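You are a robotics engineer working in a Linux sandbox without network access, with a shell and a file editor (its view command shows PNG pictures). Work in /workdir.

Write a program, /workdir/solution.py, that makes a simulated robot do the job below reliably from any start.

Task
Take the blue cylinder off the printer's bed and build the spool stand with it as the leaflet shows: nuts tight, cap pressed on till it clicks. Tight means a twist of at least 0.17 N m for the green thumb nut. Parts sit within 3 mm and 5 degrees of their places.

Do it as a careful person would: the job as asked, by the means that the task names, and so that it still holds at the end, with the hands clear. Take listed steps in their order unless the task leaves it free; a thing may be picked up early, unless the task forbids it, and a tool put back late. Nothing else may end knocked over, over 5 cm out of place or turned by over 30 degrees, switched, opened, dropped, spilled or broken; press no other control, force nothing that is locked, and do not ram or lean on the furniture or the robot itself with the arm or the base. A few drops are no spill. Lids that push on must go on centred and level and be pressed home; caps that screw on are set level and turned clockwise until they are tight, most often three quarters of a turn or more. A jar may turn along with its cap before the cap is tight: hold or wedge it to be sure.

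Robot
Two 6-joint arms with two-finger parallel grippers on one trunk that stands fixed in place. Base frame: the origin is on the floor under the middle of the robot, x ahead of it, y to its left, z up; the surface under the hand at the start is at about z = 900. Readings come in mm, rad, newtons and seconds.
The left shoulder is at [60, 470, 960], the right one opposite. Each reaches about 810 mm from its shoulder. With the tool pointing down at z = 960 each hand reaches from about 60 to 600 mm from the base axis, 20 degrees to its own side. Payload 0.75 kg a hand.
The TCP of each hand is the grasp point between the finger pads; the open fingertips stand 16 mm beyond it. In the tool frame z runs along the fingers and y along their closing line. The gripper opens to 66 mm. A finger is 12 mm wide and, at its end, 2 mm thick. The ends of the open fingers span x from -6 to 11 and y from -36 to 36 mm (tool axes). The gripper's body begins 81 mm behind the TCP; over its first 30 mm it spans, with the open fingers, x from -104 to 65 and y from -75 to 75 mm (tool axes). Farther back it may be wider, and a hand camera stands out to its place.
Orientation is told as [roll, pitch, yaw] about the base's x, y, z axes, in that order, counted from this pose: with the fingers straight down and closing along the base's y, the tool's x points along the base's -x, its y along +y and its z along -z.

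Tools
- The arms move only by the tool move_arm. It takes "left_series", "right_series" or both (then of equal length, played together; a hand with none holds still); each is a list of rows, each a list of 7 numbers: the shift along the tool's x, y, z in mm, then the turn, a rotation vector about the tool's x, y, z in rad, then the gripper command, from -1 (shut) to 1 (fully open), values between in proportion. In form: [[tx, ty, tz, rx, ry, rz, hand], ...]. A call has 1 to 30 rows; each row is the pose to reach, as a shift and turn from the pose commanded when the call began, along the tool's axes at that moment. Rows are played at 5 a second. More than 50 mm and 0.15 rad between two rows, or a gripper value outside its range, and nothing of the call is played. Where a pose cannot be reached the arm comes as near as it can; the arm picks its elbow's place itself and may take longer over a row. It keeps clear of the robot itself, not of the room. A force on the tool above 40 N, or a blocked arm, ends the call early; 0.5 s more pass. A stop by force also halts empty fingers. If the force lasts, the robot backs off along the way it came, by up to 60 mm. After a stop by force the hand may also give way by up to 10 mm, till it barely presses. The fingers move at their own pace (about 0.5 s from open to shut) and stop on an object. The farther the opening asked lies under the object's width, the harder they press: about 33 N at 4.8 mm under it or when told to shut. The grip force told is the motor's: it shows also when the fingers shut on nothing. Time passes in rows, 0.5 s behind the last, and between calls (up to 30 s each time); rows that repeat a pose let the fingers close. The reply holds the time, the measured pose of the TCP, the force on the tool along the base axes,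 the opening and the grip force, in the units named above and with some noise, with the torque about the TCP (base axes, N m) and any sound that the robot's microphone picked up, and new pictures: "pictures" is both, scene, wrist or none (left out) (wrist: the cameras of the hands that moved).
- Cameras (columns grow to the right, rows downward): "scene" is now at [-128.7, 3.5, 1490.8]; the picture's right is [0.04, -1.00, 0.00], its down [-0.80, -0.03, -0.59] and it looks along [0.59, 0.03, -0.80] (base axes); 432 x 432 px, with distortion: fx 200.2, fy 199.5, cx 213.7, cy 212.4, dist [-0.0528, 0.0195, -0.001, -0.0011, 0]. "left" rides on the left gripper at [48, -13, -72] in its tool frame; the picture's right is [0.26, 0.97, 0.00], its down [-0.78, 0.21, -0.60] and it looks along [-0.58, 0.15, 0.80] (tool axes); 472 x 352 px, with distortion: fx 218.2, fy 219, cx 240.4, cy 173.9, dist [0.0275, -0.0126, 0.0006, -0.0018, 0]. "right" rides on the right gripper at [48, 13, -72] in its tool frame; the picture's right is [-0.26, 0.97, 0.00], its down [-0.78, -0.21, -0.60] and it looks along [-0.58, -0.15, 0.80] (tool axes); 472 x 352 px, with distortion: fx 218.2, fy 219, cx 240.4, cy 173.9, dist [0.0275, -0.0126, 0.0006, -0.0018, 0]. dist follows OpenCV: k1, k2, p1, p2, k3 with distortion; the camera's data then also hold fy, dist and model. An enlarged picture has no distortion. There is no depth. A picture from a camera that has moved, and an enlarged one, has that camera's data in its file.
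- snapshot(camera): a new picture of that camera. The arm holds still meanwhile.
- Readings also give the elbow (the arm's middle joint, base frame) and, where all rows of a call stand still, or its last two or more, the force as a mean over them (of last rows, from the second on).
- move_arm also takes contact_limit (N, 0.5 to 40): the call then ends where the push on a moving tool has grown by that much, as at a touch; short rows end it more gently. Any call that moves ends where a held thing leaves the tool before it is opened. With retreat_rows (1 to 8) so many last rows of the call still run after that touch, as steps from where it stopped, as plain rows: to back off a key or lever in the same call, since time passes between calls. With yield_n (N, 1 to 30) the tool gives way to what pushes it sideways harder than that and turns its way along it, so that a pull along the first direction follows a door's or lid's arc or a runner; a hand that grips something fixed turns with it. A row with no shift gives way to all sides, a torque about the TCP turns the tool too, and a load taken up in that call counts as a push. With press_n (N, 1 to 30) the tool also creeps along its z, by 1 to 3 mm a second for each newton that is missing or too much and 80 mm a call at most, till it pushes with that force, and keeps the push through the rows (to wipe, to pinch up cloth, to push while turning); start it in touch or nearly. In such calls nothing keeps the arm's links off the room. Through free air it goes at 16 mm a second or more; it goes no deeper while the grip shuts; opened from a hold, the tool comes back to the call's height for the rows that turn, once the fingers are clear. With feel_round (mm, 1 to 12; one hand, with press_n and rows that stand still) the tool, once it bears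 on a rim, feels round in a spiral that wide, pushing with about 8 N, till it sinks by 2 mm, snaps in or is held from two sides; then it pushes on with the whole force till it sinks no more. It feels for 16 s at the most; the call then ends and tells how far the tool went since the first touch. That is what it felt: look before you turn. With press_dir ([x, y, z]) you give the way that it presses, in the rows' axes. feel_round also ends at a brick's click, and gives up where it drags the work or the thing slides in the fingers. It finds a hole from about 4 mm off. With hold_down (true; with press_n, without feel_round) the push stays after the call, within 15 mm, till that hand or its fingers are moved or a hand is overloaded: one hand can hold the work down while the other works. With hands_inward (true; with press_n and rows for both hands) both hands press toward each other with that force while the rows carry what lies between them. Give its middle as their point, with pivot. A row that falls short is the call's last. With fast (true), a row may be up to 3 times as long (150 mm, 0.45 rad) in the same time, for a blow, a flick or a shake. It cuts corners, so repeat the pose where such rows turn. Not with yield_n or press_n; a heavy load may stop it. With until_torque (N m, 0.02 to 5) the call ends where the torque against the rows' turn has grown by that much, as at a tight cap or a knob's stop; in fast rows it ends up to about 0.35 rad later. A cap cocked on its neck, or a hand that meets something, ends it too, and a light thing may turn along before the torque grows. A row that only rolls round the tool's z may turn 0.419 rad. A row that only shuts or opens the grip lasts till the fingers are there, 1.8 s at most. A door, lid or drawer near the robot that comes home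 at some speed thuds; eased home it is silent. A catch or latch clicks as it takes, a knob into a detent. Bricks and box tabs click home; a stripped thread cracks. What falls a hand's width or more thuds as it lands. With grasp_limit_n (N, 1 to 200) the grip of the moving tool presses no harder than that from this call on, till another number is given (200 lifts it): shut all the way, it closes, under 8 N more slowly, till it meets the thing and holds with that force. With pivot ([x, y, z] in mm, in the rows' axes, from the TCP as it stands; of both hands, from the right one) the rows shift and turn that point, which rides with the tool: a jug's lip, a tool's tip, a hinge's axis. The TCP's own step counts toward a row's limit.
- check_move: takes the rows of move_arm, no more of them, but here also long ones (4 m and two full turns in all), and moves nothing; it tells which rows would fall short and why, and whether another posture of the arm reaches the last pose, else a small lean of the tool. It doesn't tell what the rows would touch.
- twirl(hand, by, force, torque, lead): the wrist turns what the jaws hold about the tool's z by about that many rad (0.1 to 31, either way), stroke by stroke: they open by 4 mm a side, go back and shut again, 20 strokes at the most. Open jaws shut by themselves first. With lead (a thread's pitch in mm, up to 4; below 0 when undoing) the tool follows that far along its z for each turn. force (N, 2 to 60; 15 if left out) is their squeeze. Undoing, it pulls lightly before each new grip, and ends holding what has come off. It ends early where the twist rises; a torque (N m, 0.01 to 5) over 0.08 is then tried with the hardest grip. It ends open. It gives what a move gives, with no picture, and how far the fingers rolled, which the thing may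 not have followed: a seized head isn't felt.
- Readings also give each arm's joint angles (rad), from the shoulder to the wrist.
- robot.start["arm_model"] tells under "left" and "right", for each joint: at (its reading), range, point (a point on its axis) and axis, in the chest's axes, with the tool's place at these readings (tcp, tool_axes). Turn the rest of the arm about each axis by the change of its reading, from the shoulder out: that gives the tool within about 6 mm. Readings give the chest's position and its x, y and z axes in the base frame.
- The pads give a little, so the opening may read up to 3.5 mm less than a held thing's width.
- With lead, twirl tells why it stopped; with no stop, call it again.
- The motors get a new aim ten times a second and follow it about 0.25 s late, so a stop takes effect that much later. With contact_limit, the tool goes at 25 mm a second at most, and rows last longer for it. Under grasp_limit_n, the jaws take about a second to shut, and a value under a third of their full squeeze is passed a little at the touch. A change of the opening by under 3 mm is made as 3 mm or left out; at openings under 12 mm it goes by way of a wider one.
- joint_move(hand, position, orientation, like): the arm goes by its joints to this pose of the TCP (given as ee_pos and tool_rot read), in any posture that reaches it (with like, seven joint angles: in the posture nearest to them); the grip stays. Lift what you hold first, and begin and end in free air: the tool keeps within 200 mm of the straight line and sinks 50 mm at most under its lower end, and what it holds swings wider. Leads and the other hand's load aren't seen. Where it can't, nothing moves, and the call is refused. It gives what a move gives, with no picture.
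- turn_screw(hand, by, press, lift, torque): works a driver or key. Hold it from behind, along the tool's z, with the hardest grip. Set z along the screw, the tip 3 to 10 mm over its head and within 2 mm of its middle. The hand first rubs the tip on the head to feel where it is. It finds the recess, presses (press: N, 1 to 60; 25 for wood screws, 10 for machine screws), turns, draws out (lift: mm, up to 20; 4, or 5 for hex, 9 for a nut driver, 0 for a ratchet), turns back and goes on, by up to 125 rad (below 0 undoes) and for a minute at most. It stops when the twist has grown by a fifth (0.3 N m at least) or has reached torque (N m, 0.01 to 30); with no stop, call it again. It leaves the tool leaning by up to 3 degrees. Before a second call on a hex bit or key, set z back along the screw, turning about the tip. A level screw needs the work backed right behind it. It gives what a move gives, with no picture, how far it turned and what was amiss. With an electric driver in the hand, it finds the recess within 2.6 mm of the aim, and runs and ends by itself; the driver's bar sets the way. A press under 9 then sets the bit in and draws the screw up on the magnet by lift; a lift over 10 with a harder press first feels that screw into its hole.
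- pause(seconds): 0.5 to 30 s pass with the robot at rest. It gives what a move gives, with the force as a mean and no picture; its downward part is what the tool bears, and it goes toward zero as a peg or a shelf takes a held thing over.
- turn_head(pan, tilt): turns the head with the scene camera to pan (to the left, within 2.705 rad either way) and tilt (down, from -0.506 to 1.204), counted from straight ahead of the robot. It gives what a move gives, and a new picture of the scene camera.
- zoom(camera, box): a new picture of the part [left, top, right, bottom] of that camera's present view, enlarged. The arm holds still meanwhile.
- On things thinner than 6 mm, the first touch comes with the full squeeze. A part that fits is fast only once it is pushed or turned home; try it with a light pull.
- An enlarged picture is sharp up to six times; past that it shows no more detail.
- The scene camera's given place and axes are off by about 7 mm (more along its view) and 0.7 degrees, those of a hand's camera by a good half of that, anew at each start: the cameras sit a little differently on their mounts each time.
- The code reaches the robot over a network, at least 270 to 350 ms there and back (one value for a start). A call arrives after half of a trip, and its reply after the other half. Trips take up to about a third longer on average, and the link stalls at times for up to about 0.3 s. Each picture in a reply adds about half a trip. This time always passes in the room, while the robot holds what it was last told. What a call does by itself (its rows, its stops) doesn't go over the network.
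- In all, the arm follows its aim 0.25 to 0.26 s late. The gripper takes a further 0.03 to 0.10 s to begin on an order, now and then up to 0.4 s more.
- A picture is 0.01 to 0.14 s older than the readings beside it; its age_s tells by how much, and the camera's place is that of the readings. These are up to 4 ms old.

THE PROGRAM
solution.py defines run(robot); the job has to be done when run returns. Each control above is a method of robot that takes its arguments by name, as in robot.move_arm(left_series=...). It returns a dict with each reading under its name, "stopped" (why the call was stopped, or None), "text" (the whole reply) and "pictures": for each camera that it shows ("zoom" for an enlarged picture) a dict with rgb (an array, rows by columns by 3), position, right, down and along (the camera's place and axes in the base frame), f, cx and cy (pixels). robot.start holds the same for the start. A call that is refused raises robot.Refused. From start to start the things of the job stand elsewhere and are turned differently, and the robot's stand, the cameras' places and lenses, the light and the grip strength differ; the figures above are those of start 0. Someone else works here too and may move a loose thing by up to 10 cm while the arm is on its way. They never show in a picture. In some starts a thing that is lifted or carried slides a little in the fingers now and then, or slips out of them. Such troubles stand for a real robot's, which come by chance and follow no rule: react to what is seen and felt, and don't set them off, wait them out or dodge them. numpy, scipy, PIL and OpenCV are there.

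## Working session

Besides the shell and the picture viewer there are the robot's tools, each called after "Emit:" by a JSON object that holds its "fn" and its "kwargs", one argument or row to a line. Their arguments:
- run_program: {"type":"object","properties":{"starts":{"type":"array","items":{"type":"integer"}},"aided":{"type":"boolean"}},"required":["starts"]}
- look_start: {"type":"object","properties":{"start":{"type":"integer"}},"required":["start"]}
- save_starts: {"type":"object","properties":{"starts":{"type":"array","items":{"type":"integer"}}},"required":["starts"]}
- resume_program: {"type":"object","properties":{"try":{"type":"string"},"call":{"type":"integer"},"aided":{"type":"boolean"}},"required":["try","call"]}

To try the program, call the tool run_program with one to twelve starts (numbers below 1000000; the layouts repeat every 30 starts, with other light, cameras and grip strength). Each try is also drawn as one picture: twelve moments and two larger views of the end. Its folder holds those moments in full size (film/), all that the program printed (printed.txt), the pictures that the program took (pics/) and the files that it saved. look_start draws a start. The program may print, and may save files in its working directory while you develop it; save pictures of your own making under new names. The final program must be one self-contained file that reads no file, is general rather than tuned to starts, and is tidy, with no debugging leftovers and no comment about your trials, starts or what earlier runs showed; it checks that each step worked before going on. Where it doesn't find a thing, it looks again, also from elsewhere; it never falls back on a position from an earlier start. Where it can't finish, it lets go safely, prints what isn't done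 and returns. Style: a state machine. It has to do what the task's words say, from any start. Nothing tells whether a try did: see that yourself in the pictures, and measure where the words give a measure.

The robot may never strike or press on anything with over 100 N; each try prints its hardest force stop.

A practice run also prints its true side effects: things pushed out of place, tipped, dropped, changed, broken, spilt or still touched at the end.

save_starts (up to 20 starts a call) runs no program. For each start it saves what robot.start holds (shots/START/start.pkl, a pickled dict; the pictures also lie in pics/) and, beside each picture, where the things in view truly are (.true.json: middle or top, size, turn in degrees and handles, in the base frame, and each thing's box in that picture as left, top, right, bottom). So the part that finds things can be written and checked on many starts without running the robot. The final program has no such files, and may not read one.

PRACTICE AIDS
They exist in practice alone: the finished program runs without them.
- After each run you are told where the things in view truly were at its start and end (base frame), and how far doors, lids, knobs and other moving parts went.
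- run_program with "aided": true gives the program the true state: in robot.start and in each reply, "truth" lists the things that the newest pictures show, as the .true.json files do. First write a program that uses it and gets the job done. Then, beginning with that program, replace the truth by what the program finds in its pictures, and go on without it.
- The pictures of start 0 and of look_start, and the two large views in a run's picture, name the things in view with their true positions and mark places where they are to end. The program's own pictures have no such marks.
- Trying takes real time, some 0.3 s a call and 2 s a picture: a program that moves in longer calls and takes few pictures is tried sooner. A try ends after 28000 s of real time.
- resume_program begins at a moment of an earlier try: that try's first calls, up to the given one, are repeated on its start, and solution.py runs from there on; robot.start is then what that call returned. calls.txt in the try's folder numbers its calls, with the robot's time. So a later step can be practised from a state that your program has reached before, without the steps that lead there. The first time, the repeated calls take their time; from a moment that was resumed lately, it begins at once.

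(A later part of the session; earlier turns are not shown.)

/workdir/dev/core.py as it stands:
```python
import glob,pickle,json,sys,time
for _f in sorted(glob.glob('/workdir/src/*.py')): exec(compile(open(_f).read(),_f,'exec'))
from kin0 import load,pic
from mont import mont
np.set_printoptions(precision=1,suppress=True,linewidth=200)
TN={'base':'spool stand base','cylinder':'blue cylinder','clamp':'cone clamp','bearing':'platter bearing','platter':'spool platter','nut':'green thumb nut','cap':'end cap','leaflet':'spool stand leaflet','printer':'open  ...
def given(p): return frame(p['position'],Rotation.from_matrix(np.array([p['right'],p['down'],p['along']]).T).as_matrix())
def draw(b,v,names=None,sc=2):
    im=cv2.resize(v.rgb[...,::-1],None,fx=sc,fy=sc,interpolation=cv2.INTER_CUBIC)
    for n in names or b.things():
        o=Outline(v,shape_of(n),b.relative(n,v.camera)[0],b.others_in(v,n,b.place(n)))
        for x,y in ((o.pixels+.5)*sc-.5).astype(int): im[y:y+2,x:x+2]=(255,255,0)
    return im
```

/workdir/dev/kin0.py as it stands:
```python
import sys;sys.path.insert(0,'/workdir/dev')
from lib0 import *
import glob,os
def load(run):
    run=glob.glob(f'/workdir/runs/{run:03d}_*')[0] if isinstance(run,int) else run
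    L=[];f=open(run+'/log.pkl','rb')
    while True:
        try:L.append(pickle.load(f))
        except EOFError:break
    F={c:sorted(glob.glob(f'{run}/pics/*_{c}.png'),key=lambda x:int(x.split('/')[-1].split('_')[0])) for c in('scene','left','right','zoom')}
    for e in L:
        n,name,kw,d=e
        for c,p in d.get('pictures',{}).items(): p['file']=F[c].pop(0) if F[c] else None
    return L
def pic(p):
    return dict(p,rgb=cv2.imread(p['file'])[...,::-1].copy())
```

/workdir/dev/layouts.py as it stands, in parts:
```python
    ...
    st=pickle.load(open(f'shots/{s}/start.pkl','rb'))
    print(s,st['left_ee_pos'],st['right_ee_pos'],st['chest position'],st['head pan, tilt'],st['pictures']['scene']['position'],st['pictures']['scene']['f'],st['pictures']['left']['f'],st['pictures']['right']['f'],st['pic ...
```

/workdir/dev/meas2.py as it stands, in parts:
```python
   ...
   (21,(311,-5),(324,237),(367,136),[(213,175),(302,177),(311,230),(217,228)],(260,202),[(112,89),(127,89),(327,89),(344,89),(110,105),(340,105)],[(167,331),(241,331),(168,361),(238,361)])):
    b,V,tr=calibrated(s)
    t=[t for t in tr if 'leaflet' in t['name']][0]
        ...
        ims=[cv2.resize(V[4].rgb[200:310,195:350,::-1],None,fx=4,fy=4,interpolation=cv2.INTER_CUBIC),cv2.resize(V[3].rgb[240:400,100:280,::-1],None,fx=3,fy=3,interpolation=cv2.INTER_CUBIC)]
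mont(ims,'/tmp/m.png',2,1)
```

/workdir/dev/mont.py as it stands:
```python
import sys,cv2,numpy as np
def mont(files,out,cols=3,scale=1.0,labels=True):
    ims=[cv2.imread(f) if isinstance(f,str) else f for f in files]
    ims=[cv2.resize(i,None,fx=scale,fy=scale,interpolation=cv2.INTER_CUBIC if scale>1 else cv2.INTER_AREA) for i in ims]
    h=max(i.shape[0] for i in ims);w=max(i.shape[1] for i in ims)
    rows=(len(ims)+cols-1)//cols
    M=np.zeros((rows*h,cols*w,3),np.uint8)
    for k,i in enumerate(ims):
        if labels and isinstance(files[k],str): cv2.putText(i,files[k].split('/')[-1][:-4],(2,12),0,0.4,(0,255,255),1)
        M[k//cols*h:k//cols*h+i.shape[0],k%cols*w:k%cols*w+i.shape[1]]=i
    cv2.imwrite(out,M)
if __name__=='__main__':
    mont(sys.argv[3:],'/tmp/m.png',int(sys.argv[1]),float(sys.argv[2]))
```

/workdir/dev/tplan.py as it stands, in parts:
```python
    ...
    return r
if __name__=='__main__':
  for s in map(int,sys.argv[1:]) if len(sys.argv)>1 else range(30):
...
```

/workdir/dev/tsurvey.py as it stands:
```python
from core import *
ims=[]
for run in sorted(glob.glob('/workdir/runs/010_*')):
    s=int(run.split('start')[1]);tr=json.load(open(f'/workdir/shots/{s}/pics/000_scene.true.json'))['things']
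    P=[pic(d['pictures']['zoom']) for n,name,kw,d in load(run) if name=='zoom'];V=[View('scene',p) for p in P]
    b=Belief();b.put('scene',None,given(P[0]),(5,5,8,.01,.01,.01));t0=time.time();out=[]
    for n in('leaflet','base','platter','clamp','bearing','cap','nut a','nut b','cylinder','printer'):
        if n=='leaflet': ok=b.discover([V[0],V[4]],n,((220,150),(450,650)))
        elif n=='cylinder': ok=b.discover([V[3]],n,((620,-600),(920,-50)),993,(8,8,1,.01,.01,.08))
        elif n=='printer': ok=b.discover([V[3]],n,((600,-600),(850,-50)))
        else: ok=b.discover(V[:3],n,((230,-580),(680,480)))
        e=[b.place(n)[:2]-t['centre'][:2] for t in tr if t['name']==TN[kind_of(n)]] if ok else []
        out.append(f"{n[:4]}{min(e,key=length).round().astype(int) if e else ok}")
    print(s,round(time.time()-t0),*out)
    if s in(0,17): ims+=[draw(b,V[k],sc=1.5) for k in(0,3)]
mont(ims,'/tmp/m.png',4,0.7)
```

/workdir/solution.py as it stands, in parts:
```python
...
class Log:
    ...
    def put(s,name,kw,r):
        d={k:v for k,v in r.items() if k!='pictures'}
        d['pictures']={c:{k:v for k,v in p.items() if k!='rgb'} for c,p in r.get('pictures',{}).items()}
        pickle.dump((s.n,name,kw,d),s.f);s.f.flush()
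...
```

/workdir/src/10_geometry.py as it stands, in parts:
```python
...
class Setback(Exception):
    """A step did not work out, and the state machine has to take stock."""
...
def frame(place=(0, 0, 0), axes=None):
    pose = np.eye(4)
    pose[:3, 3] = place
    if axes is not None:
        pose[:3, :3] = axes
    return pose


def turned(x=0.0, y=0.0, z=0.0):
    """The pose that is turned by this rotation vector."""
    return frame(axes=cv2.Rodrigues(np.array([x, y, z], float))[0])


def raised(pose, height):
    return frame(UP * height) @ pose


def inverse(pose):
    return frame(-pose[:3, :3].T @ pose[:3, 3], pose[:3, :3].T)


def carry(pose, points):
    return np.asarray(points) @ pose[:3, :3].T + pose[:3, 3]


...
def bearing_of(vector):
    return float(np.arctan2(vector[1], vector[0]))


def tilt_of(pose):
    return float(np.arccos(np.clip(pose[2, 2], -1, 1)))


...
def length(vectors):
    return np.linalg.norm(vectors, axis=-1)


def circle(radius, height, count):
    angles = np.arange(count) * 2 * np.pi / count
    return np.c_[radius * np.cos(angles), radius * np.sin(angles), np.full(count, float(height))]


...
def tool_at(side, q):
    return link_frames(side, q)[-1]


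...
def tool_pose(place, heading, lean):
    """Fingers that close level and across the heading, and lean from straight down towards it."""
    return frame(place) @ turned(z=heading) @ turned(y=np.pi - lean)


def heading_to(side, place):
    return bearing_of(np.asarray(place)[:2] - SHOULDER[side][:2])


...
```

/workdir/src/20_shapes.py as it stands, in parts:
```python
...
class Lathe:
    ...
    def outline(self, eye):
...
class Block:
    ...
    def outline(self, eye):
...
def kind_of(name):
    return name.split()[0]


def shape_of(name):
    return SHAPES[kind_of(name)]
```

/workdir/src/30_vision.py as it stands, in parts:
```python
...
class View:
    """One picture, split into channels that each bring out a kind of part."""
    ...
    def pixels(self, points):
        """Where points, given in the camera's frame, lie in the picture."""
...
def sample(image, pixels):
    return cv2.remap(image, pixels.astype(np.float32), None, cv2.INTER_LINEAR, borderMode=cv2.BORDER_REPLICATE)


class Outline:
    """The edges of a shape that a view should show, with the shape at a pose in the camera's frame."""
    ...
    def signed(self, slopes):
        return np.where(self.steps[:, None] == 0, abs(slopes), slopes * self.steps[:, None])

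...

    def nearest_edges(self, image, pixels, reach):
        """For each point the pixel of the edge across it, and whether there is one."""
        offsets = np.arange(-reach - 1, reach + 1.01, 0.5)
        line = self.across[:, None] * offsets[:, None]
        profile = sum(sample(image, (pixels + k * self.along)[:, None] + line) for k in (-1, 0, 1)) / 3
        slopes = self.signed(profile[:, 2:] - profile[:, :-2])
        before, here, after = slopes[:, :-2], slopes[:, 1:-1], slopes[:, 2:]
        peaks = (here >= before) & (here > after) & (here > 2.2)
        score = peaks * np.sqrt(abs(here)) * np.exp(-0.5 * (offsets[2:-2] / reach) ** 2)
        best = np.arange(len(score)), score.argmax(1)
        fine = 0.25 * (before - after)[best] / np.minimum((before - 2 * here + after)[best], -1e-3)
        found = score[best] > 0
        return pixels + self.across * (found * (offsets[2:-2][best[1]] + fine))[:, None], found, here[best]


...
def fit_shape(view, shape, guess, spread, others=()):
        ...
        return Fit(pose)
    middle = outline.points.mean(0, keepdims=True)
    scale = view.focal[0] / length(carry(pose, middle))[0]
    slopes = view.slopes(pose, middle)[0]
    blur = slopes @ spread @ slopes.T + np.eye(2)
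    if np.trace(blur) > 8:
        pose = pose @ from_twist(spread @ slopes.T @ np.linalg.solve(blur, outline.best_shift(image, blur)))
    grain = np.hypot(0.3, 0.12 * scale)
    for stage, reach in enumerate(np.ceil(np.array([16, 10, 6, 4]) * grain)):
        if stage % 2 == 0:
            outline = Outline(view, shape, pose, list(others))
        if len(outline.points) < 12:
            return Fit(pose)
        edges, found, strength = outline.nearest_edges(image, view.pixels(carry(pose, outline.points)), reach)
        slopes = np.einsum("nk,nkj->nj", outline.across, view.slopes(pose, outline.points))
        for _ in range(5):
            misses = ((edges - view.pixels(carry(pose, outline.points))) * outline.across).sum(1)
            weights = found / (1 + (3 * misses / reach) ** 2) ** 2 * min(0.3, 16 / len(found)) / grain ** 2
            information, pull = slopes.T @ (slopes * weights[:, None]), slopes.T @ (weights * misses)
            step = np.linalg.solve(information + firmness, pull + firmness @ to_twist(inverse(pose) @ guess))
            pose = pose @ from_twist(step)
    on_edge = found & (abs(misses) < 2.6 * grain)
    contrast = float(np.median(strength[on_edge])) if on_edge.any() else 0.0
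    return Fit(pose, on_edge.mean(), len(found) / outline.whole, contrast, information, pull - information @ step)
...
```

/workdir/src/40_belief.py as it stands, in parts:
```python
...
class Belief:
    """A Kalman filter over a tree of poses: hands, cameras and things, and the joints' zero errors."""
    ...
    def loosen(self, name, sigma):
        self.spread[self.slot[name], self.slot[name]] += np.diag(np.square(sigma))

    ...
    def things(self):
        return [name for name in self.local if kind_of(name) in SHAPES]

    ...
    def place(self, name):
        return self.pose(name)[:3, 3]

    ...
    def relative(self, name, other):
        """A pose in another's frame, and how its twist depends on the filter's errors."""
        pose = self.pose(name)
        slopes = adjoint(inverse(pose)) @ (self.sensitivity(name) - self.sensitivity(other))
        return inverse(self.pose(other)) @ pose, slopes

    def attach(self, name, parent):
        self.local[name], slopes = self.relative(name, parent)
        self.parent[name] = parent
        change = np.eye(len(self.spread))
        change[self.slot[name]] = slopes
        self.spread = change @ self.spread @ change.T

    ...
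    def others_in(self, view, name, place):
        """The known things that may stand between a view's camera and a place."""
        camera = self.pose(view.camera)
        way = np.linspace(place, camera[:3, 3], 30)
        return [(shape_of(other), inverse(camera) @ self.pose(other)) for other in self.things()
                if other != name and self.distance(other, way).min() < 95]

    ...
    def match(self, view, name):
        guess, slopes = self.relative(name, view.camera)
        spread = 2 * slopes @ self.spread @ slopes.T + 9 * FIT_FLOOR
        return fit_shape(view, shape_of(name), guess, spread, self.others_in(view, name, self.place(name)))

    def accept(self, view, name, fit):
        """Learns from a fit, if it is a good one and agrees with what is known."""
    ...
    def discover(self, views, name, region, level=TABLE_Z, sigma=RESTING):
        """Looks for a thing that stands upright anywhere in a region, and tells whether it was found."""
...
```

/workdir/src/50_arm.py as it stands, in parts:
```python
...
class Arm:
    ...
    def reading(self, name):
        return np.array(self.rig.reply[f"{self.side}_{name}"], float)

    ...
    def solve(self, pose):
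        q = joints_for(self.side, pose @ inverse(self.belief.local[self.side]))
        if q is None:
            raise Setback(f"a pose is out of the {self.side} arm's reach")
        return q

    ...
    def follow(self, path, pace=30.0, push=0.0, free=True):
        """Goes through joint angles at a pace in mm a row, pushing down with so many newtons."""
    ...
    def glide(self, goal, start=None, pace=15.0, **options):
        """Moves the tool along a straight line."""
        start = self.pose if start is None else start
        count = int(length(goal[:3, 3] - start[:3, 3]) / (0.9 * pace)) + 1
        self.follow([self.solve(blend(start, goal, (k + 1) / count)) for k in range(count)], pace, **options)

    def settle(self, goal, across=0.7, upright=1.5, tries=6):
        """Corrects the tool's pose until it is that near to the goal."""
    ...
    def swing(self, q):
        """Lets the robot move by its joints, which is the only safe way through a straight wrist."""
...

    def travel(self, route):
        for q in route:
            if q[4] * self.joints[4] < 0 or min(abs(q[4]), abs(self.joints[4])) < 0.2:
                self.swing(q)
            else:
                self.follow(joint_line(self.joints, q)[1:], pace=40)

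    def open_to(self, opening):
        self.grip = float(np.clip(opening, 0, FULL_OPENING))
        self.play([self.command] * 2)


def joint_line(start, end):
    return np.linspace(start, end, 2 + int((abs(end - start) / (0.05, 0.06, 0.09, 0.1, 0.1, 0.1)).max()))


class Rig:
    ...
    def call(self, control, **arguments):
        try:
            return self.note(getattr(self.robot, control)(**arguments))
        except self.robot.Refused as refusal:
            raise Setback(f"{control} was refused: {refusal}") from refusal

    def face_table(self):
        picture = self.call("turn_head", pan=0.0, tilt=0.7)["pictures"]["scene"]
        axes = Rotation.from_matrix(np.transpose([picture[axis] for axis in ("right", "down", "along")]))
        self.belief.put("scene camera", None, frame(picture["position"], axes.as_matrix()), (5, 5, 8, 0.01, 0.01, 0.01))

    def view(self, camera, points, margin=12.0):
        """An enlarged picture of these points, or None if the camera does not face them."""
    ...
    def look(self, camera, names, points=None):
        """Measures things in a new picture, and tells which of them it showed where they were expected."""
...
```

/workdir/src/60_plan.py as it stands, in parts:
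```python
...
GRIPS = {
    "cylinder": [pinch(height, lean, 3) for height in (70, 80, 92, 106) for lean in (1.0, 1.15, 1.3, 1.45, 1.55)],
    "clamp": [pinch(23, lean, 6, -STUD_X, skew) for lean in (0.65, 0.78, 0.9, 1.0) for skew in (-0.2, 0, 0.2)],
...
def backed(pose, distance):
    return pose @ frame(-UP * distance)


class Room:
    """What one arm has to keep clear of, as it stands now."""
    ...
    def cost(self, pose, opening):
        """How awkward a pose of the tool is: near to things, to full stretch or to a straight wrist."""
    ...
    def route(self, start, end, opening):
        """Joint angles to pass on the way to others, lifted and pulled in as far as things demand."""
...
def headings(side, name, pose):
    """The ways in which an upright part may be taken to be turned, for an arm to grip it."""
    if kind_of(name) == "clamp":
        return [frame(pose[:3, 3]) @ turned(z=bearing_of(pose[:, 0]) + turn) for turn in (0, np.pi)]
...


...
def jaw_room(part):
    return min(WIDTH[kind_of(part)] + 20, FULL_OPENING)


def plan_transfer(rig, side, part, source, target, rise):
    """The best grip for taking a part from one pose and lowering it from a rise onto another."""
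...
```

```bash
cd /workdir && cat > src/70_job.py <<'E'
# ---------------------------------------------------------------- the job

@dataclass
class Step:
    """One picture of the leaflet: a kind of part goes to a seat on a guide, entering it at a height."""
    words: str
    kind: str
    guide: str
    seat: float
    entry: float
    play: float
    part: str = None


BENCH = ((230, -580), (700, 480))
NUDGE = (2, 2, 0.05, 0.001, 0.001, 0.03)
IN_HAND = (1.0, 1.0, 1.0, 0.03, 0.03, 0.03)


class Job:
    def __init__(self, robot):
        self.rig = Rig(robot)
        self.belief, self.arms = self.rig.belief, self.rig.arms
        self.steps = [
            Step("cylinder in the ring", "cylinder", "base", PLATE_TOP, 19, 1.2),
            Step("clamp on the studs", "clamp", "base", PLATE_TOP, STUD_TOP, 0.8),
            Step("first nut tight", "nut", "stud a", PLATE_TOP + POST_HEIGHT, STUD_TOP, 0.7),
            Step("second nut tight", "nut", "stud b", PLATE_TOP + POST_HEIGHT, STUD_TOP, 0.7),
            Step("bearing on the shaft", "bearing", "cylinder", 50, CYLINDER_HEIGHT, 1.2),
            Step("platter on the shaft", "platter", "cylinder", 62, CYLINDER_HEIGHT, 1.2),
            Step("cap pressed on", "cap", "cylinder", 120, CYLINDER_HEIGHT, 1.0)]
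        self.step = self.transfer = self.arm = None

    def run(self):
        state = self.survey
        while state:
            state = state()

    def move(self, arm, q):
        room = Room(self.rig, arm.side, load=arm.held)
        arm.travel(room.route(arm.joints, q, max(arm.grip, arm.opening)))

    def rest(self, arm):
        if abs(arm.joints - REST[arm.side]).max() > 0.2:
            self.move(arm, REST[arm.side])

    def tiles(self, middles):
        return [self.rig.view("scene camera", circle(215, 0, 8) + middle) for middle in middles]

    def survey(self):
        for arm in self.arms.values():
            arm.swing(REST[arm.side])
        self.rig.face_table()
        views = self.tiles([(430, 280, 920), (430, -50, 900), (430, -380, 900)])
        self.belief.discover(views[:1] + self.tiles([(330, 450, 980)]), "leaflet", ((220, 150), (450, 650)))
        for name in ("base", "platter", "clamp", "bearing", "cap", "nut a", "nut b"):
            self.belief.discover(views, name, BENCH)
        views = [self.rig.view("scene camera", np.array([(720, -80, 1320), (720, -600, 1320), (720, -300, 950)]))]
        self.belief.discover(views, "printer", ((600, -600), (850, -50)))
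        self.belief.discover(views, "cylinder", ((620, -600), (920, -50)), TABLE_Z + BED_HEIGHT)
        for name, x in (("stud a", -STUD_X), ("stud b", STUD_X)):
            self.belief.put(name, "base", frame((x, 0, 0)), np.zeros(6))
        return self.calibrate

    def calibrate(self):
        for arm in self.arms.values():
            room, middle = Room(self.rig, arm.side), self.belief.place("base")
            for swerve, lean, distance in ((0, 0.9, 260), (-0.9, 0.6, 170), (0, 0.35, 130), (0.9, 0.6, 170), (0, 0.9, 130)):
                heading = heading_to(arm.side, middle)
                pose = backed(tool_pose(middle, heading + swerve, lean), distance)
                poses = [frame(-back * turned(z=heading)[:3, 0]) @ pose for back in range(0, 200, 20)]
                pose = next((pose for pose in poses if room.cost(pose, FULL_OPENING) < 2.5), None)
                if pose is not None:
                    self.move(arm, arm.solve(pose))
                    self.rig.look(arm.camera, ["base", "stud a", "stud b"])
            self.rest(arm)
        return self.choose

    def seat(self, height):
        guide = self.belief.pose(self.step.guide)
        return raised(frame(guide[:3, 3]) @ turned(z=bearing_of(guide[:, 0])), height)

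    def rise(self):
        step = self.step
        return {"cylinder": 60, "clamp": 122}.get(step.kind, step.entry - step.seat + 8)

    def choose(self):
        step = self.step = next((step for step in self.steps if not step.part), None)
        if not step:
            return self.finish
        parts = [name for name in self.belief.things() if kind_of(name) == step.kind and not self.belief.parent[name]]
        self.transfer = min((plan_transfer(self.rig, side, part, self.belief.pose(part), self.seat(step.seat), self.rise())
                             for side in SIDES for part in parts), key=lambda plan: plan.cost)
        self.arm = self.arms[self.transfer.side]
        for arm in self.arms.values():
            if arm is not self.arm:
                self.rest(arm)
        return self.take

    def take(self):
        arm, plan, belief = self.arm, self.transfer, self.belief
        part = plan.part

        def goal():
            return headings(arm.side, part, belief.pose(part))[plan.take_turn] @ plan.grip

        arm.grip = jaw_room(part)
        self.move(arm, arm.solve(backed(goal(), STAND_OFF + (60 if part == "cylinder" else 0))))
        for distance in (25, 0):
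            belief.loosen(part, NUDGE)
            if not self.rig.look(arm.camera, [part]):
                self.rest(arm)
                views = self.tiles([belief.place(part)])
                if not belief.discover(views, part, BENCH):
                    raise Setback(f"{part} is lost")
                return self.choose
            arm.glide(backed(goal(), distance))
        arm.settle(goal(), 1.2, 1.2)
        self.rig.look(arm.camera, [part])
        arm.open_to(0)
        belief.loosen(part, NUDGE)
        belief.attach(part, arm.side)
        arm.held = part
        if part == "cylinder":
            arm.glide(raised(arm.pose, 7))
            arm.glide(raised(backed(arm.pose, 170), 8))
        else:
            arm.glide(raised(arm.pose, 35))
        belief.loosen(part, IN_HAND)
        self.rig.look(arm.camera, [part])
        return self.fit

    def carrying(self, height):
        """The pose of the tool that holds the part upright at a height over its seat."""
        arm, plan = self.arm, self.transfer
        hold = inverse(self.belief.local[plan.part])
        seat = headings(arm.side, plan.part, self.seat(height))[plan.set_turn]
        if self.step.kind != "clamp":
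            seat = seat @ turned(z=bearing_of(plan.grip[:, 1]) - bearing_of(hold[:, 1]))
        return seat @ hold

    def line_up(self, height):
        arm, step, belief = self.arm, self.step, self.belief
        names = [name for name in ("base", "stud a", "stud b", "cylinder", "clamp")
                 if name == "base" or belief.parent[name] == "base"] + [arm.held]
        for _ in range(2):
            belief.loosen(arm.held, np.multiply(IN_HAND, 0.5))
            for camera in (arm.camera, "scene camera"):
                self.rig.look(camera, names)
            arm.settle(self.carrying(height), step.play)

    def fit(self):
        arm, step, belief = self.arm, self.step, self.belief
        part = arm.held
        top = step.seat + self.rise()
        self.move(arm, arm.solve(self.carrying(top + 12)))
        arm.glide(self.carrying(top))
        if top > step.entry + 10:
            self.line_up(top)
            arm.glide(self.carrying(step.entry + 6))
        self.line_up(step.entry + 4)
        arm.glide(self.carrying(step.seat - 2), self.carrying(step.entry + 4), pace=5, free=False)
        self.rig.look(arm.camera, [part])
        belief.attach(part, "base")
        arm.open_to(WIDTH[step.kind] + 12)
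        arm.held = None
        arm.glide(backed(arm.pose, 50))
        belief.loosen("base", NUDGE)
        belief.loosen(part, (1.5, 1.5, 3, 0.03, 0.03, 0.03))
        for camera in (arm.camera, "scene camera"):
            self.rig.look(camera, ["base", "stud a", "stud b", part])
        step.part = part
        return self.choose

    def finish(self):
        for arm in self.arms.values():
            self.rest(arm)


def run(robot):
    Job(robot).run()
E
cat > dev/tail.py <<'E'


# ======== DEV TAIL
import pickle, traceback, time, sys
np.set_printoptions(precision=1, suppress=True, linewidth=220)
TN={'base':'spool stand base','cylinder':'blue cylinder','clamp':'cone clamp','bearing':'platter bearing','platter':'spool platter','nut':'green thumb nut','cap':'end cap'}
MID={'base':31.5,'cylinder':68,'clamp':25,'bearing':6,'platter':26,'nut':7.5,'cap':10.5}
TRACE=open('trace.txt','w')
class Log:
    def __init__(s,robot):
        s.r=robot;s.start=robot.start;s.Refused=robot.Refused;s.f=open('log.pkl','wb');s.n=0;s.truth=[];s.t=0;s.put('start',{},robot.start)
    def put(s,name,kw,r):
        d={k:v for k,v in r.items() if k!='pictures'}
        d['pictures']={c:{k:v for k,v in p.items() if k!='rgb'} for c,p in r.get('pictures',{}).items()}
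        pickle.dump((s.n,name,kw,d),s.f);s.f.flush()
        if r.get('truth'): s.truth=r['truth']
        s.t=r.get('time_s',s.t)
    def __getattr__(s,name):
        def f(**kw):
            s.n+=1
            r=getattr(s.r,name)(**kw);s.put(name,kw,r)
            if name!='zoom':
                extra=[l for l in r['text'].split('\n') if l and not l.startswith(('left_','right_','time_s','chest','head pan','truth'))]
                extra=[l for l in extra if 'mean over' not in l]
                if extra: T('   TEXT',' | '.join(extra)[:300])
            return r
        return f
def T(*a):
    print(f'{LOG.n:4d} {LOG.t:6.1f}',*a,file=TRACE);TRACE.flush()
def truth_of(name):
    b=JOB.belief
    if kind_of(name) not in TN or name not in b.local: return ''
    c=carry(b.pose(name),(0,0,MID[kind_of(name)]))
    ts=[t for t in LOG.truth if t['name']==TN[kind_of(name)]]
    if not ts: return ''
    t=min(ts,key=lambda t:length(c-t['centre']))
    return f" e{c-t['centre']} tilt{np.degrees(tilt_of(b.pose(name))):.0f}/{t.get('tilt')}"
def wrap(cls,name,after):
    old=getattr(cls,name)
    def new(self,*a,**k):
        r=old(self,*a,**k);after(self,r,*a,**k);return r
    new.__name__=name
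    setattr(cls,name,new)
def snap(b): return dict(parent=dict(b.parent),local=dict(b.local),slot=dict(b.slot),spread=b.spread.astype(np.float32),read=dict(b.read),zero={k:v.copy() for k,v in b.zero.items()})
wrap(Belief,'accept',lambda s,r,view,name,fit:T(f"  see {view.camera[:1]} {name} {'ok' if r else 'NO'} q{fit.quality:.2f} s{fit.share:.2f} c{fit.contrast:.0f}"+truth_of(name)))
wrap(Rig,'view',lambda s,r,*a,**k:r and LOG.put('view',dict(camera=r.camera,balls=r.balls,wedges=r.wedges,belief=snap(s.belief)),{}))
def _fol(s,r,path,*a,**k):
    g=tool_at(s.side,path[-1]);p=tool_at(s.side,s.joints)
    T(f"  go {s.side[0]} {g[:3,3]} miss{p[:3,3]-g[:3,3]} dq{((s.joints-path[-1])*1000).round().astype(int)} F{s.reading('ft_force').round().astype(int)} Tz{s.reading('wrist_torque')[2]} o{s.opening}")
    LOG.put('cmd',dict(side=s.side,command=s.command,read=s.belief.read[s.side],goal=path[-1]-s.belief.zero[s.side],free=k.get('free',True)),{})
wrap(Arm,'follow',_fol)
wrap(Arm,'swing',lambda s,r,q:T(f"  swing {s.side[0]} {(q*100).astype(int)} dq{((s.joints-q)*1000).round().astype(int)}"))
wrap(Arm,'open_to',lambda s,r,o:T(f"  grip {s.side[0]} {o} -> {s.opening} {s.reading('gripper_force')}"))
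def _state(name):
    old=getattr(Job,name)
    def new(self,*a):
        t=self.transfer
        T('STATE',name,self.step and self.step.words,t and t.grip is not None and f"{t.side} {t.part} cost{t.cost:.1f} lean{np.pi-tilt_of(t.grip):.2f} h{t.grip[2,3]:.0f} turns{t.take_turn},{t.set_turn}",*a)
        try: return old(self,*a)
        except Setback as e:
            T('SETBACK',e);print(f'[{LOG.n}] {name}: {e}');raise
    new.__name__=name
    setattr(Job,name,new)
for _n in ('survey','calibrate','choose','take','fit','tighten','press','finish','recover','inspect','relay','check'):
    if hasattr(Job,_n): _state(_n)
def run(robot):
    global LOG,JOB
    LOG=Log(robot);t0=time.process_time()
    try:
        JOB=Job(LOG);JOB.run()
    except Exception:
        print(traceback.format_exc()[-700:]);T(traceback.format_exc())
    T('zero',{k:(v*1000).round() for k,v in JOB.belief.zero.items()})
    print('calls',LOG.n,'cpu',round(time.process_time()-t0))
E
cat > build.sh <<'E'
#!/bin/bash
# usage: ./build.sh [extra files appended]
cd /workdir; cat src/*.py "$@" > solution.py; python3 -m py_compile solution.py; rm -rf __pycache__
E
chmod +x build.sh; ./build.sh dev/tail.py
```

```text
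(no output)
```

Emit:
{"fn": "run_program", "kwargs": {
  "starts": [0],
  "aided": true
}}

```text
start 0: the program ran to its end; ended at 103 s after 53 calls; force stops 0; side effects: none; picture: runs/011_start0/film.png
truly, at the start (base frame, mm): spool stand base middle [388.0, 3.0, 931.0], turned -102.0 degrees; blue cylinder middle [761.0, -267.0, 1061.0], turned -143.0 degrees; cone clamp middle [531.0, -149.0, 925.0], turned 101.0 degrees; platter bearing middle [367.0, -168.0, 906.0], turned 125.0 degrees; spool platter middle [464.0, 233.0, 926.0], turned 89.0 degrees; green thumb nut middle [329.0, 146.0, 907.0], turned -84.0 degrees; green thumb nut middle [280.0, -15.0, 907.0], turned -165.0 degrees; end cap middle [452.0, 143.0, 910.0], turned -169.0 degrees; open glue pot middle [570.0, -15.0, 909.0], turned -90.0 degrees; foam glue dabber middle [615.0, -75.0, 925.0]; sanding block middle [605.0, 240.0, 915.0], turned -32.0 degrees; sponge middle [635.0, 95.0, 916.0]; spool stand leaflet middle [378.0, 520.0, 1033.0], turned -91.0 degrees
truly, at the end (base frame, mm): spool stand base middle [388.0, 3.0, 931.0], turned -102.0 degrees; blue cylinder middle [761.0, -267.0, 1061.0], turned -143.0 degrees; cone clamp middle [531.0, -149.0, 925.0], turned 101.0 degrees; platter bearing middle [367.0, -168.0, 906.0], turned 125.0 degrees; spool platter middle [464.0, 233.0, 926.0], turned 89.0 degrees; green thumb nut middle [329.0, 146.0, 907.0], turned -84.0 degrees; green thumb nut middle [280.0, -15.0, 907.0], turned -165.0 degrees; end cap middle [452.0, 143.0, 910.0], turned -169.0 degrees; support scrap middle [546.0, -679.0, 905.0], turned 30.0 degrees; memory stick middle [600.0, -708.0, 930.0], turned -90.0 degrees; memory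 stick middle [600.0, -742.0, 930.0], turned -90.0 degrees; stick rack middle [600.0, -725.0, 907.0], turned -90.0 degrees; printer purge button middle [669.0, -635.0, 1052.0], slid to -0.0 (shut 0.0, open 2.0); printer heat button middle [669.0, -603.0, 1052.0], slid to -0.0 (shut 0.0, open 2.0); printer stop button middle [669.0, -635.0, 1024.0], slid to -0.0 (shut 0.0, open 2.0); printer print button middle [669.0, -571.0, 1052.0], slid to -0.0 (shut 0.0, open 2.0)
truly, parts that move: printer purge button slides from 0 (shut) to 2 (open) mm: -0 at the start, -0 to -0 on the way, -0 at the end; printer heat button slides from 0 (shut) to 2 (open) mm: -0 at the start, -0 to -0 on the way, -0 at the end; printer stop button slides from 0 (shut) to 2 (open) mm: -0 at the start, -0 to -0 on the way, -0 at the end; printer bed out button slides from 0 (shut) to 2 (open) mm: -0 at the start, -0 to -0 on the way, -0 at the end; printer print button slides from 0 (shut) to 2 (open) mm: -0 at the start, -0 to -0 on the way, -0 at the end; laptop lid turns from 0 (shut) to 135 (open) degrees: 123 at the start, 123 to 123 on the way, 123 at the end; cable chain slides from 0 (shut) to 52 (open) mm: 0 at the start, 0 to 0 on the way, 0 at the end; print bed slides from 0 (shut) to 150 (open) mm: 150 at the start, 150 to 150 on the way, 150 at the end
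[53] take: cylinder is lost
Traceback (most recent call last):
  File "solution.py", line 1291, in run
    JOB=Job(LOG);JOB.run()
                 ~~~~~~~^^
  File "solution.py", line 1077, in run
    state = state()
  File "solution.py", line 1280, in new
    try: return old(self,*a)
                ~~~^^^^^^^^^
  File "solution.py", line 1155, in take
    raise Setback(f"{part} is lost")
<run_path>.Setback: cylinder is lost

calls 53 cpu 13
```

```bash
cd /workdir && cut -c1-170 runs/011_start0/trace.txt | grep -v "stud" | head -90
```

```text
   0    0.0 STATE survey None None
   1    2.1   swing l [-200  -12  160    0  166    0] dq[ 2  7 -9  4  2 -9]
   2    5.1   swing r [-75 -25 165   0 174   0] dq[ 6  7 -8  0  3  3]
   7    6.5   see s leaflet ok q1.00 s1.00 c41
   7    6.5   see s base ok q0.93 s1.00 c42 e[-1.4  6.2  0.5] tilt0/0
   7    6.5   see s platter ok q0.97 s0.92 c37 e[-5.7  7.3 -0. ] tilt0/0
   7    6.5   see s clamp ok q0.90 s0.84 c18 e[-2.2  7.5  0. ] tilt0/0
   7    6.5   see s bearing ok q0.99 s1.00 c74 e[-2.6  5.7 -0. ] tilt0/0
   7    6.5   see s cap ok q1.00 s1.00 c21 e[-4.7  7.3  0.5] tilt0/0
   7    6.5   see s nut a ok q0.79 s0.78 c21 e[-3.6  5.2  0.5] tilt0/0
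   7    6.5   see s nut b ok q0.77 s0.57 c22 e[-5.2  6.9  0.5] tilt0/0
   8    6.5   see s printer ok q1.00 s1.00 c42
   8    6.5   see s cylinder ok q0.76 s1.00 c15 e[ 2.9 10.   0. ] tilt0/0
   8    6.5 STATE calibrate None None
   9   18.4    TEXT left joints allow a turn about the tool's z of: [2.967, -2.967]
   9   18.4   go l [ -74.1  175.3 1092.3] miss[0.3 0.8 0.3] dq[ 0 -4  3  0 -1  0] F[-1 -1 -1] Tz0.02 o65.9
  10   23.7    TEXT left joints allow a turn about the tool's z of: [2.967, -2.967]
  10   23.7   go l [ 267.3  177.  1061.6] miss[-1.1  3.3  5.4] dq[  2 -21   4   5   3   0] F[ 6 -6  4] Tz0.01 o65.9
  11   24.9    TEXT left joints allow a turn about the tool's z of: [2.967, -2.967]
  11   24.9   go l [ 267.3  177.  1061.6] miss[-1.2  0.7  0.8] dq[  2  -7   6 -14  -4  16] F[-3  7 -4] Tz-0.03 o65.9
  12   24.9   see l base NO q0.30 s0.99 c16 e[-3.   7.7  0.5] tilt0/0
  13   26.8    TEXT left joints allow a turn about the tool's z of: [2.967, -2.967]
  13   26.8   go l [ 261.8  182.8 1057. ] miss[ 0.7 -0.1  0.6] dq[-1  1 -2 11  0 -6] F[ 2 -3  0] Tz0.0 o65.9
  14   30.8    TEXT left joints allow a turn about the tool's z of: [1.571, -4.363]
  14   30.8   go l [ 411.9  102.8 1040.3] miss[ 1.7  0.5 -3.2] dq[-1  6 -3 10 -1 -3] F[-13   7  -5] Tz0.2 o65.9
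  15   32.0    TEXT left joints allow a turn about the tool's z of: [1.571, -4.363]
  15   32.0   go l [ 411.9  102.8 1040.3] miss[ 1.5  0.6 -2.7] dq[ 1  7 -5  7  2  8] F[10 -8  2] Tz0.08 o65.9
  16   32.0   see l base ok q0.98 s0.85 c38 e[-2.3 -2.   0.5] tilt0/0
  17   36.7    TEXT left joints allow a turn about the tool's z of: [3.142, -2.967]
  17   36.7   go l [ 359.1   47.  1021.9] miss[ 0.7 -0.4 -6.3] dq[ 0 13 -2  3  2  4] F[  9 -11   3] Tz-0.01 o65.9
  18   36.7   see l base ok q0.92 s0.90 c37 e[-7.9 -6.3  0.6] tilt0/0
  19   41.2    TEXT left joints allow a turn about the tool's z of: [4.363, -1.571]
  19   41.2   go l [ 289.    15.9 1040.9] miss[ 0.1 -1.2 -0.8] dq[ 1  4 -5 -5 -1  0] F[ 0  6 -1] Tz-0.02 o65.9
  20   41.2   see l base ok q0.95 s0.91 c35 e[-8.4 -7.2  0.6] tilt0/0
  21   44.2   swing l [-95  -3 216  -2  11   2] dq[ -5  12  -8  23   3 -21]
  22   44.2   see l base ok q0.78 s0.99 c19 e[-8.1 -6.3  0.6] tilt0/0
  23   45.9   swing l [-95 -11 214   0  21   0] dq[  0  11   3 -50 -14  53]
  24   48.5   swing l [-200  -12  160    0  166    0] dq[ 3  6 11 -2 -8 -1]
  25   49.7    TEXT left joints allow a turn about the tool's z of: [3.142, -2.967]
  25   49.7   go l [ -74.1  176.9 1092.5] miss[1.5 0.4 1.6] dq[ 1 -6  1  4 -1  3] F[ 1  0 -7] Tz0.0 o65.9
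  26   51.0    TEXT right joints allow a turn about the tool's z of: [2.967, -2.967]
  26   51.0   go r [ 264.6 -660.  1118.5] miss[ 0.1 -0.1 -0. ] dq[ 0  0  0  0 -1  0] F[ 1 -2 -1] Tz-0.03 o65.9
  27   57.8    TEXT right joints allow a turn about the tool's z of: [2.967, -2.967]
  28   59.8    TEXT right joints allow a turn about the tool's z of: [2.967, -2.967]
  28   59.8   go r [ 265.  -171.  1061.7] miss[-1.6 -0.5  4.3] dq[  4 -13   1  -5  -1   5] F[5 6 3] Tz-0.01 o65.9
  29   61.0    TEXT right joints allow a turn about the tool's z of: [2.967, -2.967]
  29   61.0   go r [ 265.  -171.  1061.7] miss[ 0.5 -0.9  2.3] dq[  1  -5  -2 -16   3  19] F[-2 -5 -4] Tz0.01 o65.9
  30   61.0   see r base ok q0.61 s0.90 c36 e[-5.8 -4.7  0.6] tilt0/0
  31   62.9    TEXT right joints allow a turn about the tool's z of: [2.967, -2.967]
  31   62.9   go r [ 259.8 -167.8 1062.5] miss[0.1 0.2 0.2] dq[ 0  1 -3  0  4  0] F[ 1 -1 -5] Tz0.01 o65.9
  32   66.9    TEXT right joints allow a turn about the tool's z of: [1.745, -4.363]
  32   66.9   go r [ 284.4   -9.7 1040.3] miss[ 1.2  0.1 -1.7] dq[-4  0  4  5 -7 -1] F[ -3 -13  -4] Tz0.18 o65.9
  33   68.1    TEXT right joints allow a turn about the tool's z of: [1.745, -4.363]
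  33   68.1   go r [ 284.4   -9.7 1040.3] miss[-0.1  0.8  1.4] dq[ 0  1 -7  1  3  0] F[ 0 -5 -3] Tz0.14 o65.9
  34   68.1   see r base ok q0.92 s0.99 c39 e[-6.4 -5.   0.6] tilt0/0
  35   72.7    TEXT right joints allow a turn about the tool's z of: [2.967, -2.967]
  35   72.7   go r [ 355.   -39.8 1022.2] miss[-0.8  0.7 -7.5] dq[-1 14  1  8  3 -4] F[ 9 12  4] Tz0.01 o65.9
  36   72.7   see r base ok q0.95 s0.85 c57 e[-5.7 -4.1  0.6] tilt0/0
  37   77.0    TEXT right joints allow a turn about the tool's z of: [4.363, -1.571]
  37   77.0   go r [ 408.7  -94.3 1040.7] miss[-0.1 -0.7 -0.8] dq[-1 -1  5  1 -2 -3] F[-11  -6  -4] Tz-0.24 o65.9
  38   77.0   see r base ok q0.90 s0.86 c38 e[-3.8 -2.6  0.6] tilt0/0
  39   78.9    TEXT right joints allow a turn about the tool's z of: [4.363, -1.571]
  39   78.9   go r [ 411.2  -96.2 1039.9] miss[ 1.1  0.  -2.7] dq[-1  4  3  0 -6 -4] F[8 5 4] Tz0.19 o65.9
  40   82.7    TEXT right joints allow a turn about the tool's z of: [3.142, -2.967]
  40   82.7   go r [ 315.1  -98.7 1008.1] miss[-0.1 -0.5  1.9] dq[  3  -5   0 -34   2  32] F[7 7 1] Tz0.02 o65.9
  41   83.8   swing r [ 96  -2 214   0  12   0] dq[  1 -19   1  10   5 -10]
  42   83.8   see r base ok q0.82 s0.94 c40 e[-3.3 -2.3  0.6] tilt0/0
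  43   85.5   swing r [ 96 -10 214   1  18  -1] dq[ -1  17  -1   7  -8 -11]
  44   88.4   swing r [-75 -25 165   0 174   0] dq[  0   9   8   4 -12  -5]
  45   89.6    TEXT right joints allow a turn about the tool's z of: [2.967, -2.967]
  45   89.6   go r [ 264.5 -660.5 1116.7] miss[-0.5  0.7  3.3] dq[-1 -6 -5  2  3 -1] F[ 2 -2 -5] Tz0.01 o65.9
  45   89.6 STATE choose None None
  45   89.6 STATE take cylinder in the ring right cylinder cost3.1 lean1.55 h92 turns2,2
  46   91.0    TEXT right joints allow a turn about the tool's z of: [2.967, -2.967]
  46   91.0   go r [ 263.9 -659.8 1120. ] miss[ 0.  -0.   0.4] dq[ 0 -1 -1  0  0  0] F[ 3 -2  2] Tz0.04 o50.0
  47   94.5   swing r [ 39  29 176  55 -52 -48] dq[ -4 -14  -5   8   7  -7]
  48   95.7    TEXT right joints allow a turn about the tool's z of: [3.491, -2.443]
  48   95.7   go r [ 634.9 -285.2 1087.7] miss[ 0.5 -1.9 -2.2] dq[-3  3  3 -1 -5 -2] F[1 0 6] Tz0.19 o50.0
  49   95.7   see r cylinder NO q0.36 s0.58 c5 e[ 0.8 -1.5  0. ] tilt0/0
  50   97.5    TEXT right joints allow a turn about the tool's z of: [3.491, -2.443]
  50   97.5   go r [ 635.4 -287.1 1085.5] miss[-0.   0.6 -0.3] dq[ 0  1  0 -4  0  3] F[0 0 0] Tz0.03 o50.0
  51  101.0   swing r [-75 -25 165   0 174   0] dq[  2   8   7   7 -10  -5]
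  52  102.2    TEXT right joints allow a turn about the tool's z of: [2.967, -2.967]
  52  102.2   go r [ 264.5 -660.5 1116.7] miss[-0.4  0.3  1. ] dq[-2 -3  0  2  0 -2] F[ 1 -1 -5] Tz0.02 o50.0
  53  102.2 SETBACK cylinder is lost
  53  102.2 Traceback (most recent call last):
  File "solution.py", line 1291, in run
    JOB=Job(LOG);JOB.run()
                 ~~~~~~~^^
  File "solution.py", line 1077, in run
```

```bash
cd /workdir && sed -i "s/extra=\[l for l in extra if 'mean over' not in l\]/extra=[l for l in extra if 'mean over' not in l and 'joints allow a turn' not in l]/" dev/tail.py && cat > dev/rep.py <<'E'
"""python3 rep.py RUN call[:name,name] ... -> /tmp/m.png ; prior in magenta, fit in cyan"""
from core import *
def rundir(r): return r if r.startswith('/') else glob.glob(f'/workdir/runs/{int(r.split("_")[0]):03d}_start'+(r.split('_')[1] if '_' in r else '*'))[0]
def views(run):
    out={};p=None
    for n,name,kw,d in load(rundir(run)):
        if name=='zoom': p=d['pictures']['zoom']
        if name=='view': out[n]=(p,kw)
    return out
def restore(p,kw):
    b=Belief();b.__dict__.update(pickle.loads(pickle.dumps(kw['belief'])));b.spread=b.spread.astype(float)
    return b,View(kw['camera'],pic(p),kw['balls'],kw['wedges'])
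def dots(im,v,b,n,pose,col,sc):
    o=Outline(v,shape_of(n),pose,b.others_in(v,n,b.place(n)))
    for x,y in ((o.pixels+.5)*sc-.5).round().astype(int): im[y:y+1+(sc>1),x:x+1+(sc>1)]=col
if __name__=='__main__':
    import os
    sc=float(os.environ.get('SC',1.3));V=views(sys.argv[1]);ims=[]
    for a in sys.argv[2:]:
        n,*names=a.split(':');b,v=restore(*V[int(n)])
        im=cv2.resize(v.rgb[...,::-1],None,fx=sc,fy=sc,interpolation=cv2.INTER_CUBIC)
        for m in (names[0].replace('_',' ').split(',') if names else []):
            dots(im,v,b,m,b.relative(m,v.camera)[0],(255,0,255),sc)
            f=b.match(v,m);dots(im,v,b,m,f.pose,(255,255,0),sc)
            print(n,m,b.accept(v,m,f),round(f.quality,2),round(f.share,2),round(f.contrast,1),b.place(m))
        cv2.putText(im,n,(2,14),0,.5,(0,255,255));ims.append(im)
    mont(ims,'/tmp/m.png',min(len(ims),int(os.environ.get('COLS',2))))
E
cd dev && python3 rep.py 11 12:base 49:cylinder 30:base 42:base,stud_a,stud_b
```

```text
12 base False 0.3 0.99 15.7 [385.   10.7 900. ]
49 cylinder False 0.36 0.58 4.7 [ 761.8 -268.7  993. ]
30 base True 0.61 0.9 36.2 [382.2  -1.6 900.1]
42 base True 0.82 0.94 39.9 [384.7   0.8 900.1]
42 stud a True 0.81 1.0 15.5 [372.5 -60.  900. ]
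42 stud b True 0.82 1.0 18.4 [397.3  61.5 900.3]
```

View /tmp/m.png

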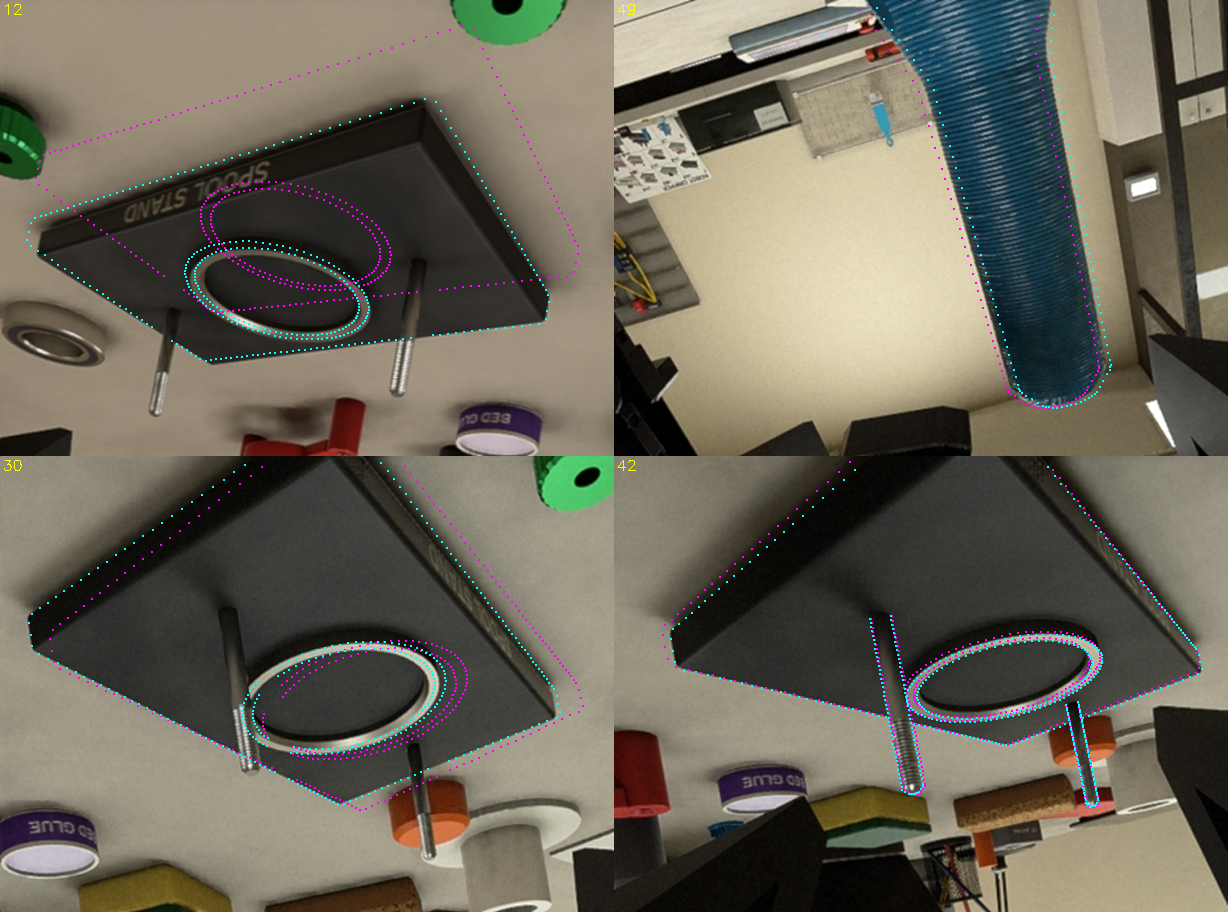

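```bash
cd /workdir && python3 - <<'E'
p='src/30_vision.py';s=open(p).read()
i=s.index('    def nearest_edges(');j=s.index('@dataclass\nclass Fit')
s=s[:i]+'''    def nearest_edges(self, view, channel, pixels, reach, grain):
        """For each point the pixel of the edge across it, whether there is one, and its strength."""
        offsets = np.arange(-reach - 1, reach + 1.01, 0.5)

        def steps(image, span):
            ahead, behind = (sum(sample(image, (pixels + k * self.along)[:, None]
                                        + self.across[:, None] * (offsets + shift)[:, None]) for k in (-1, 0, 1))
                             for shift in (span, -span))
            return (ahead - behind) / 3

        slopes = self.signed(steps(view.channels[channel], 0.5))
        if channel != "grey":
            hue = np.clip(self.signed(steps(view.channels[channel], 5 * grain)) / 25, 0, 1)
            slopes = hue * np.hypot(slopes.clip(0), steps(view.channels["grey"], 0.5))
        before, here, after = slopes[:, :-2], slopes[:, 1:-1], slopes[:, 2:]
        peaks = (here >= before) & (here > after) & (here > 2.2)
        score = peaks * np.sqrt(abs(here)) * np.exp(-0.5 * (offsets[1:-1] / reach) ** 2)
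        best = np.arange(len(score)), score.argmax(1)
        fine = 0.25 * (before - after)[best] / np.minimum((before - 2 * here + after)[best], -1e-3)
        found = score[best] > 0
        return pixels + self.across * (found * (offsets[1:-1][best[1]] + fine))[:, None], found, here[best]


'''+s[j:]
s=s.replace('''    for stage, reach in enumerate(np.ceil(np.array([16, 10, 6, 4]) * grain)):''','''    reaches = [36, 30, 24, 20] * int(np.trace(blur) > (25 * grain) ** 2) + [16, 10, 6, 4]
    for stage, reach in enumerate(np.ceil(np.array(reaches) * grain)):''')
s=s.replace('''        edges, found, strength = outline.nearest_edges(image, view.pixels(carry(pose, outline.points)), reach)
''','''        edges, found, strength = outline.nearest_edges(
            view, shape.channel, view.pixels(carry(pose, outline.points)), reach, grain)
''')
open(p,'w').write(s)
p='src/50_arm.py';s=open(p).read()
i=s.index('    def travel(');j=s.index('    def open_to(')
s=s[:i]+'''    def travel(self, route):
        corners = [self.joints] + route
        if all(a[4] * b[4] > 0 and min(abs(a[4]), abs(b[4])) > 0.2 for a, b in zip(corners, route)):
            return self.follow(np.vstack([joint_line(a, b)[1:] for a, b in zip(corners, route)]), pace=45)
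        for q in route:
            if abs(q - self.joints).max() > 0.03:
                self.swing(q)

'''+s[j:]
s=s.replace("(0.05, 0.06, 0.09, 0.1, 0.1, 0.1)","(0.07, 0.07, 0.11, 0.12, 0.12, 0.12)")
open(p,'w').write(s)
E
cd dev && python3 rep.py 11 12:base 49:cylinder 30:base 42:base,stud_a,stud_b; python3 tsurvey.py
```

```text
12 base False 0.56 0.99 21.2 [385.   10.7 900. ]
49 cylinder False 0.17 0.59 18.6 [ 761.8 -268.7  993. ]
30 base False 0.6 0.91 37.9 [380.1  -3.  900.1]
42 base True 0.82 0.94 39.8 [384.7   0.8 900.1]
42 stud a True 0.82 1.0 15.8 [372.5 -60.  900. ]
42 stud b True 0.82 1.0 18.5 [397.3  61.5 900.3]
0 6 leaf[-100 -127] base[0 7] plat[-4  8] clam[-1  8] bear[-1  6] cap[-4  8] nut [-3  7] nut [-2  6] cyli[4 9] prin[ 116 -269]
12 6 leafTrue base[-2 -3] plat[-2 -4] clam[-3 -3] bear[-3 -4] cap[-3 -4] nut [-3 -4] nut [-3 -4] cyli[-1 -5] prin[ 111 -281]
16 6 leaf[ -86 -137] base[ 9 -1] plat[8 0] clam[ 7 -3] bear[ 6 -3] cap[ 9 -1] nut [ 8 -3] nut [ 7 -3] cyli[ 9 -5] prinFalse
17 6 leaf[ -68 -150] base[ 6 -8] plat[ 9 -8] clam[ 1 -9] bear[ 5 -6] cap[10 -6] nut [ 7 -5] nut [ 2 -6] cyli[  5 -15] prin[ 118 -289]
20 6 leafTrue base[ 5 -3] plat[ 3 -2] clam[ 5 -2] bear[ 3 -1] cap[3 1] nut [ 3 -1] nut [ 4 -2] cyli[ 8 -2] prin[ 120 -277]
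21 7 leaf[ -96 -138] base[-3 -8] plat[-2 -7] clam[-6 -8] bear[-7 -6] cap[-4 -4] nut [-6 -6] nut [-3 -3] cyli[ -5 -11] prin[ 109 -286]
25 8 leaf[-113 -133] base[-15   1] plat[-15   2] clam[-16   1] bear[-15   1] cap[-15   2] nut [-15   1] nut [-15   2] cyli[-12   0] prin[ 100 -276]
3 6 leaf[ -93 -139] base[ 1 -4] plat[ 2 -4] clam[-1 -5] bear[ 0 -4] cap[ 3 -4] nut [ 1 -4] nut [ 1 -3] cyli[ 3 -7] prin[ 114 -283]
```

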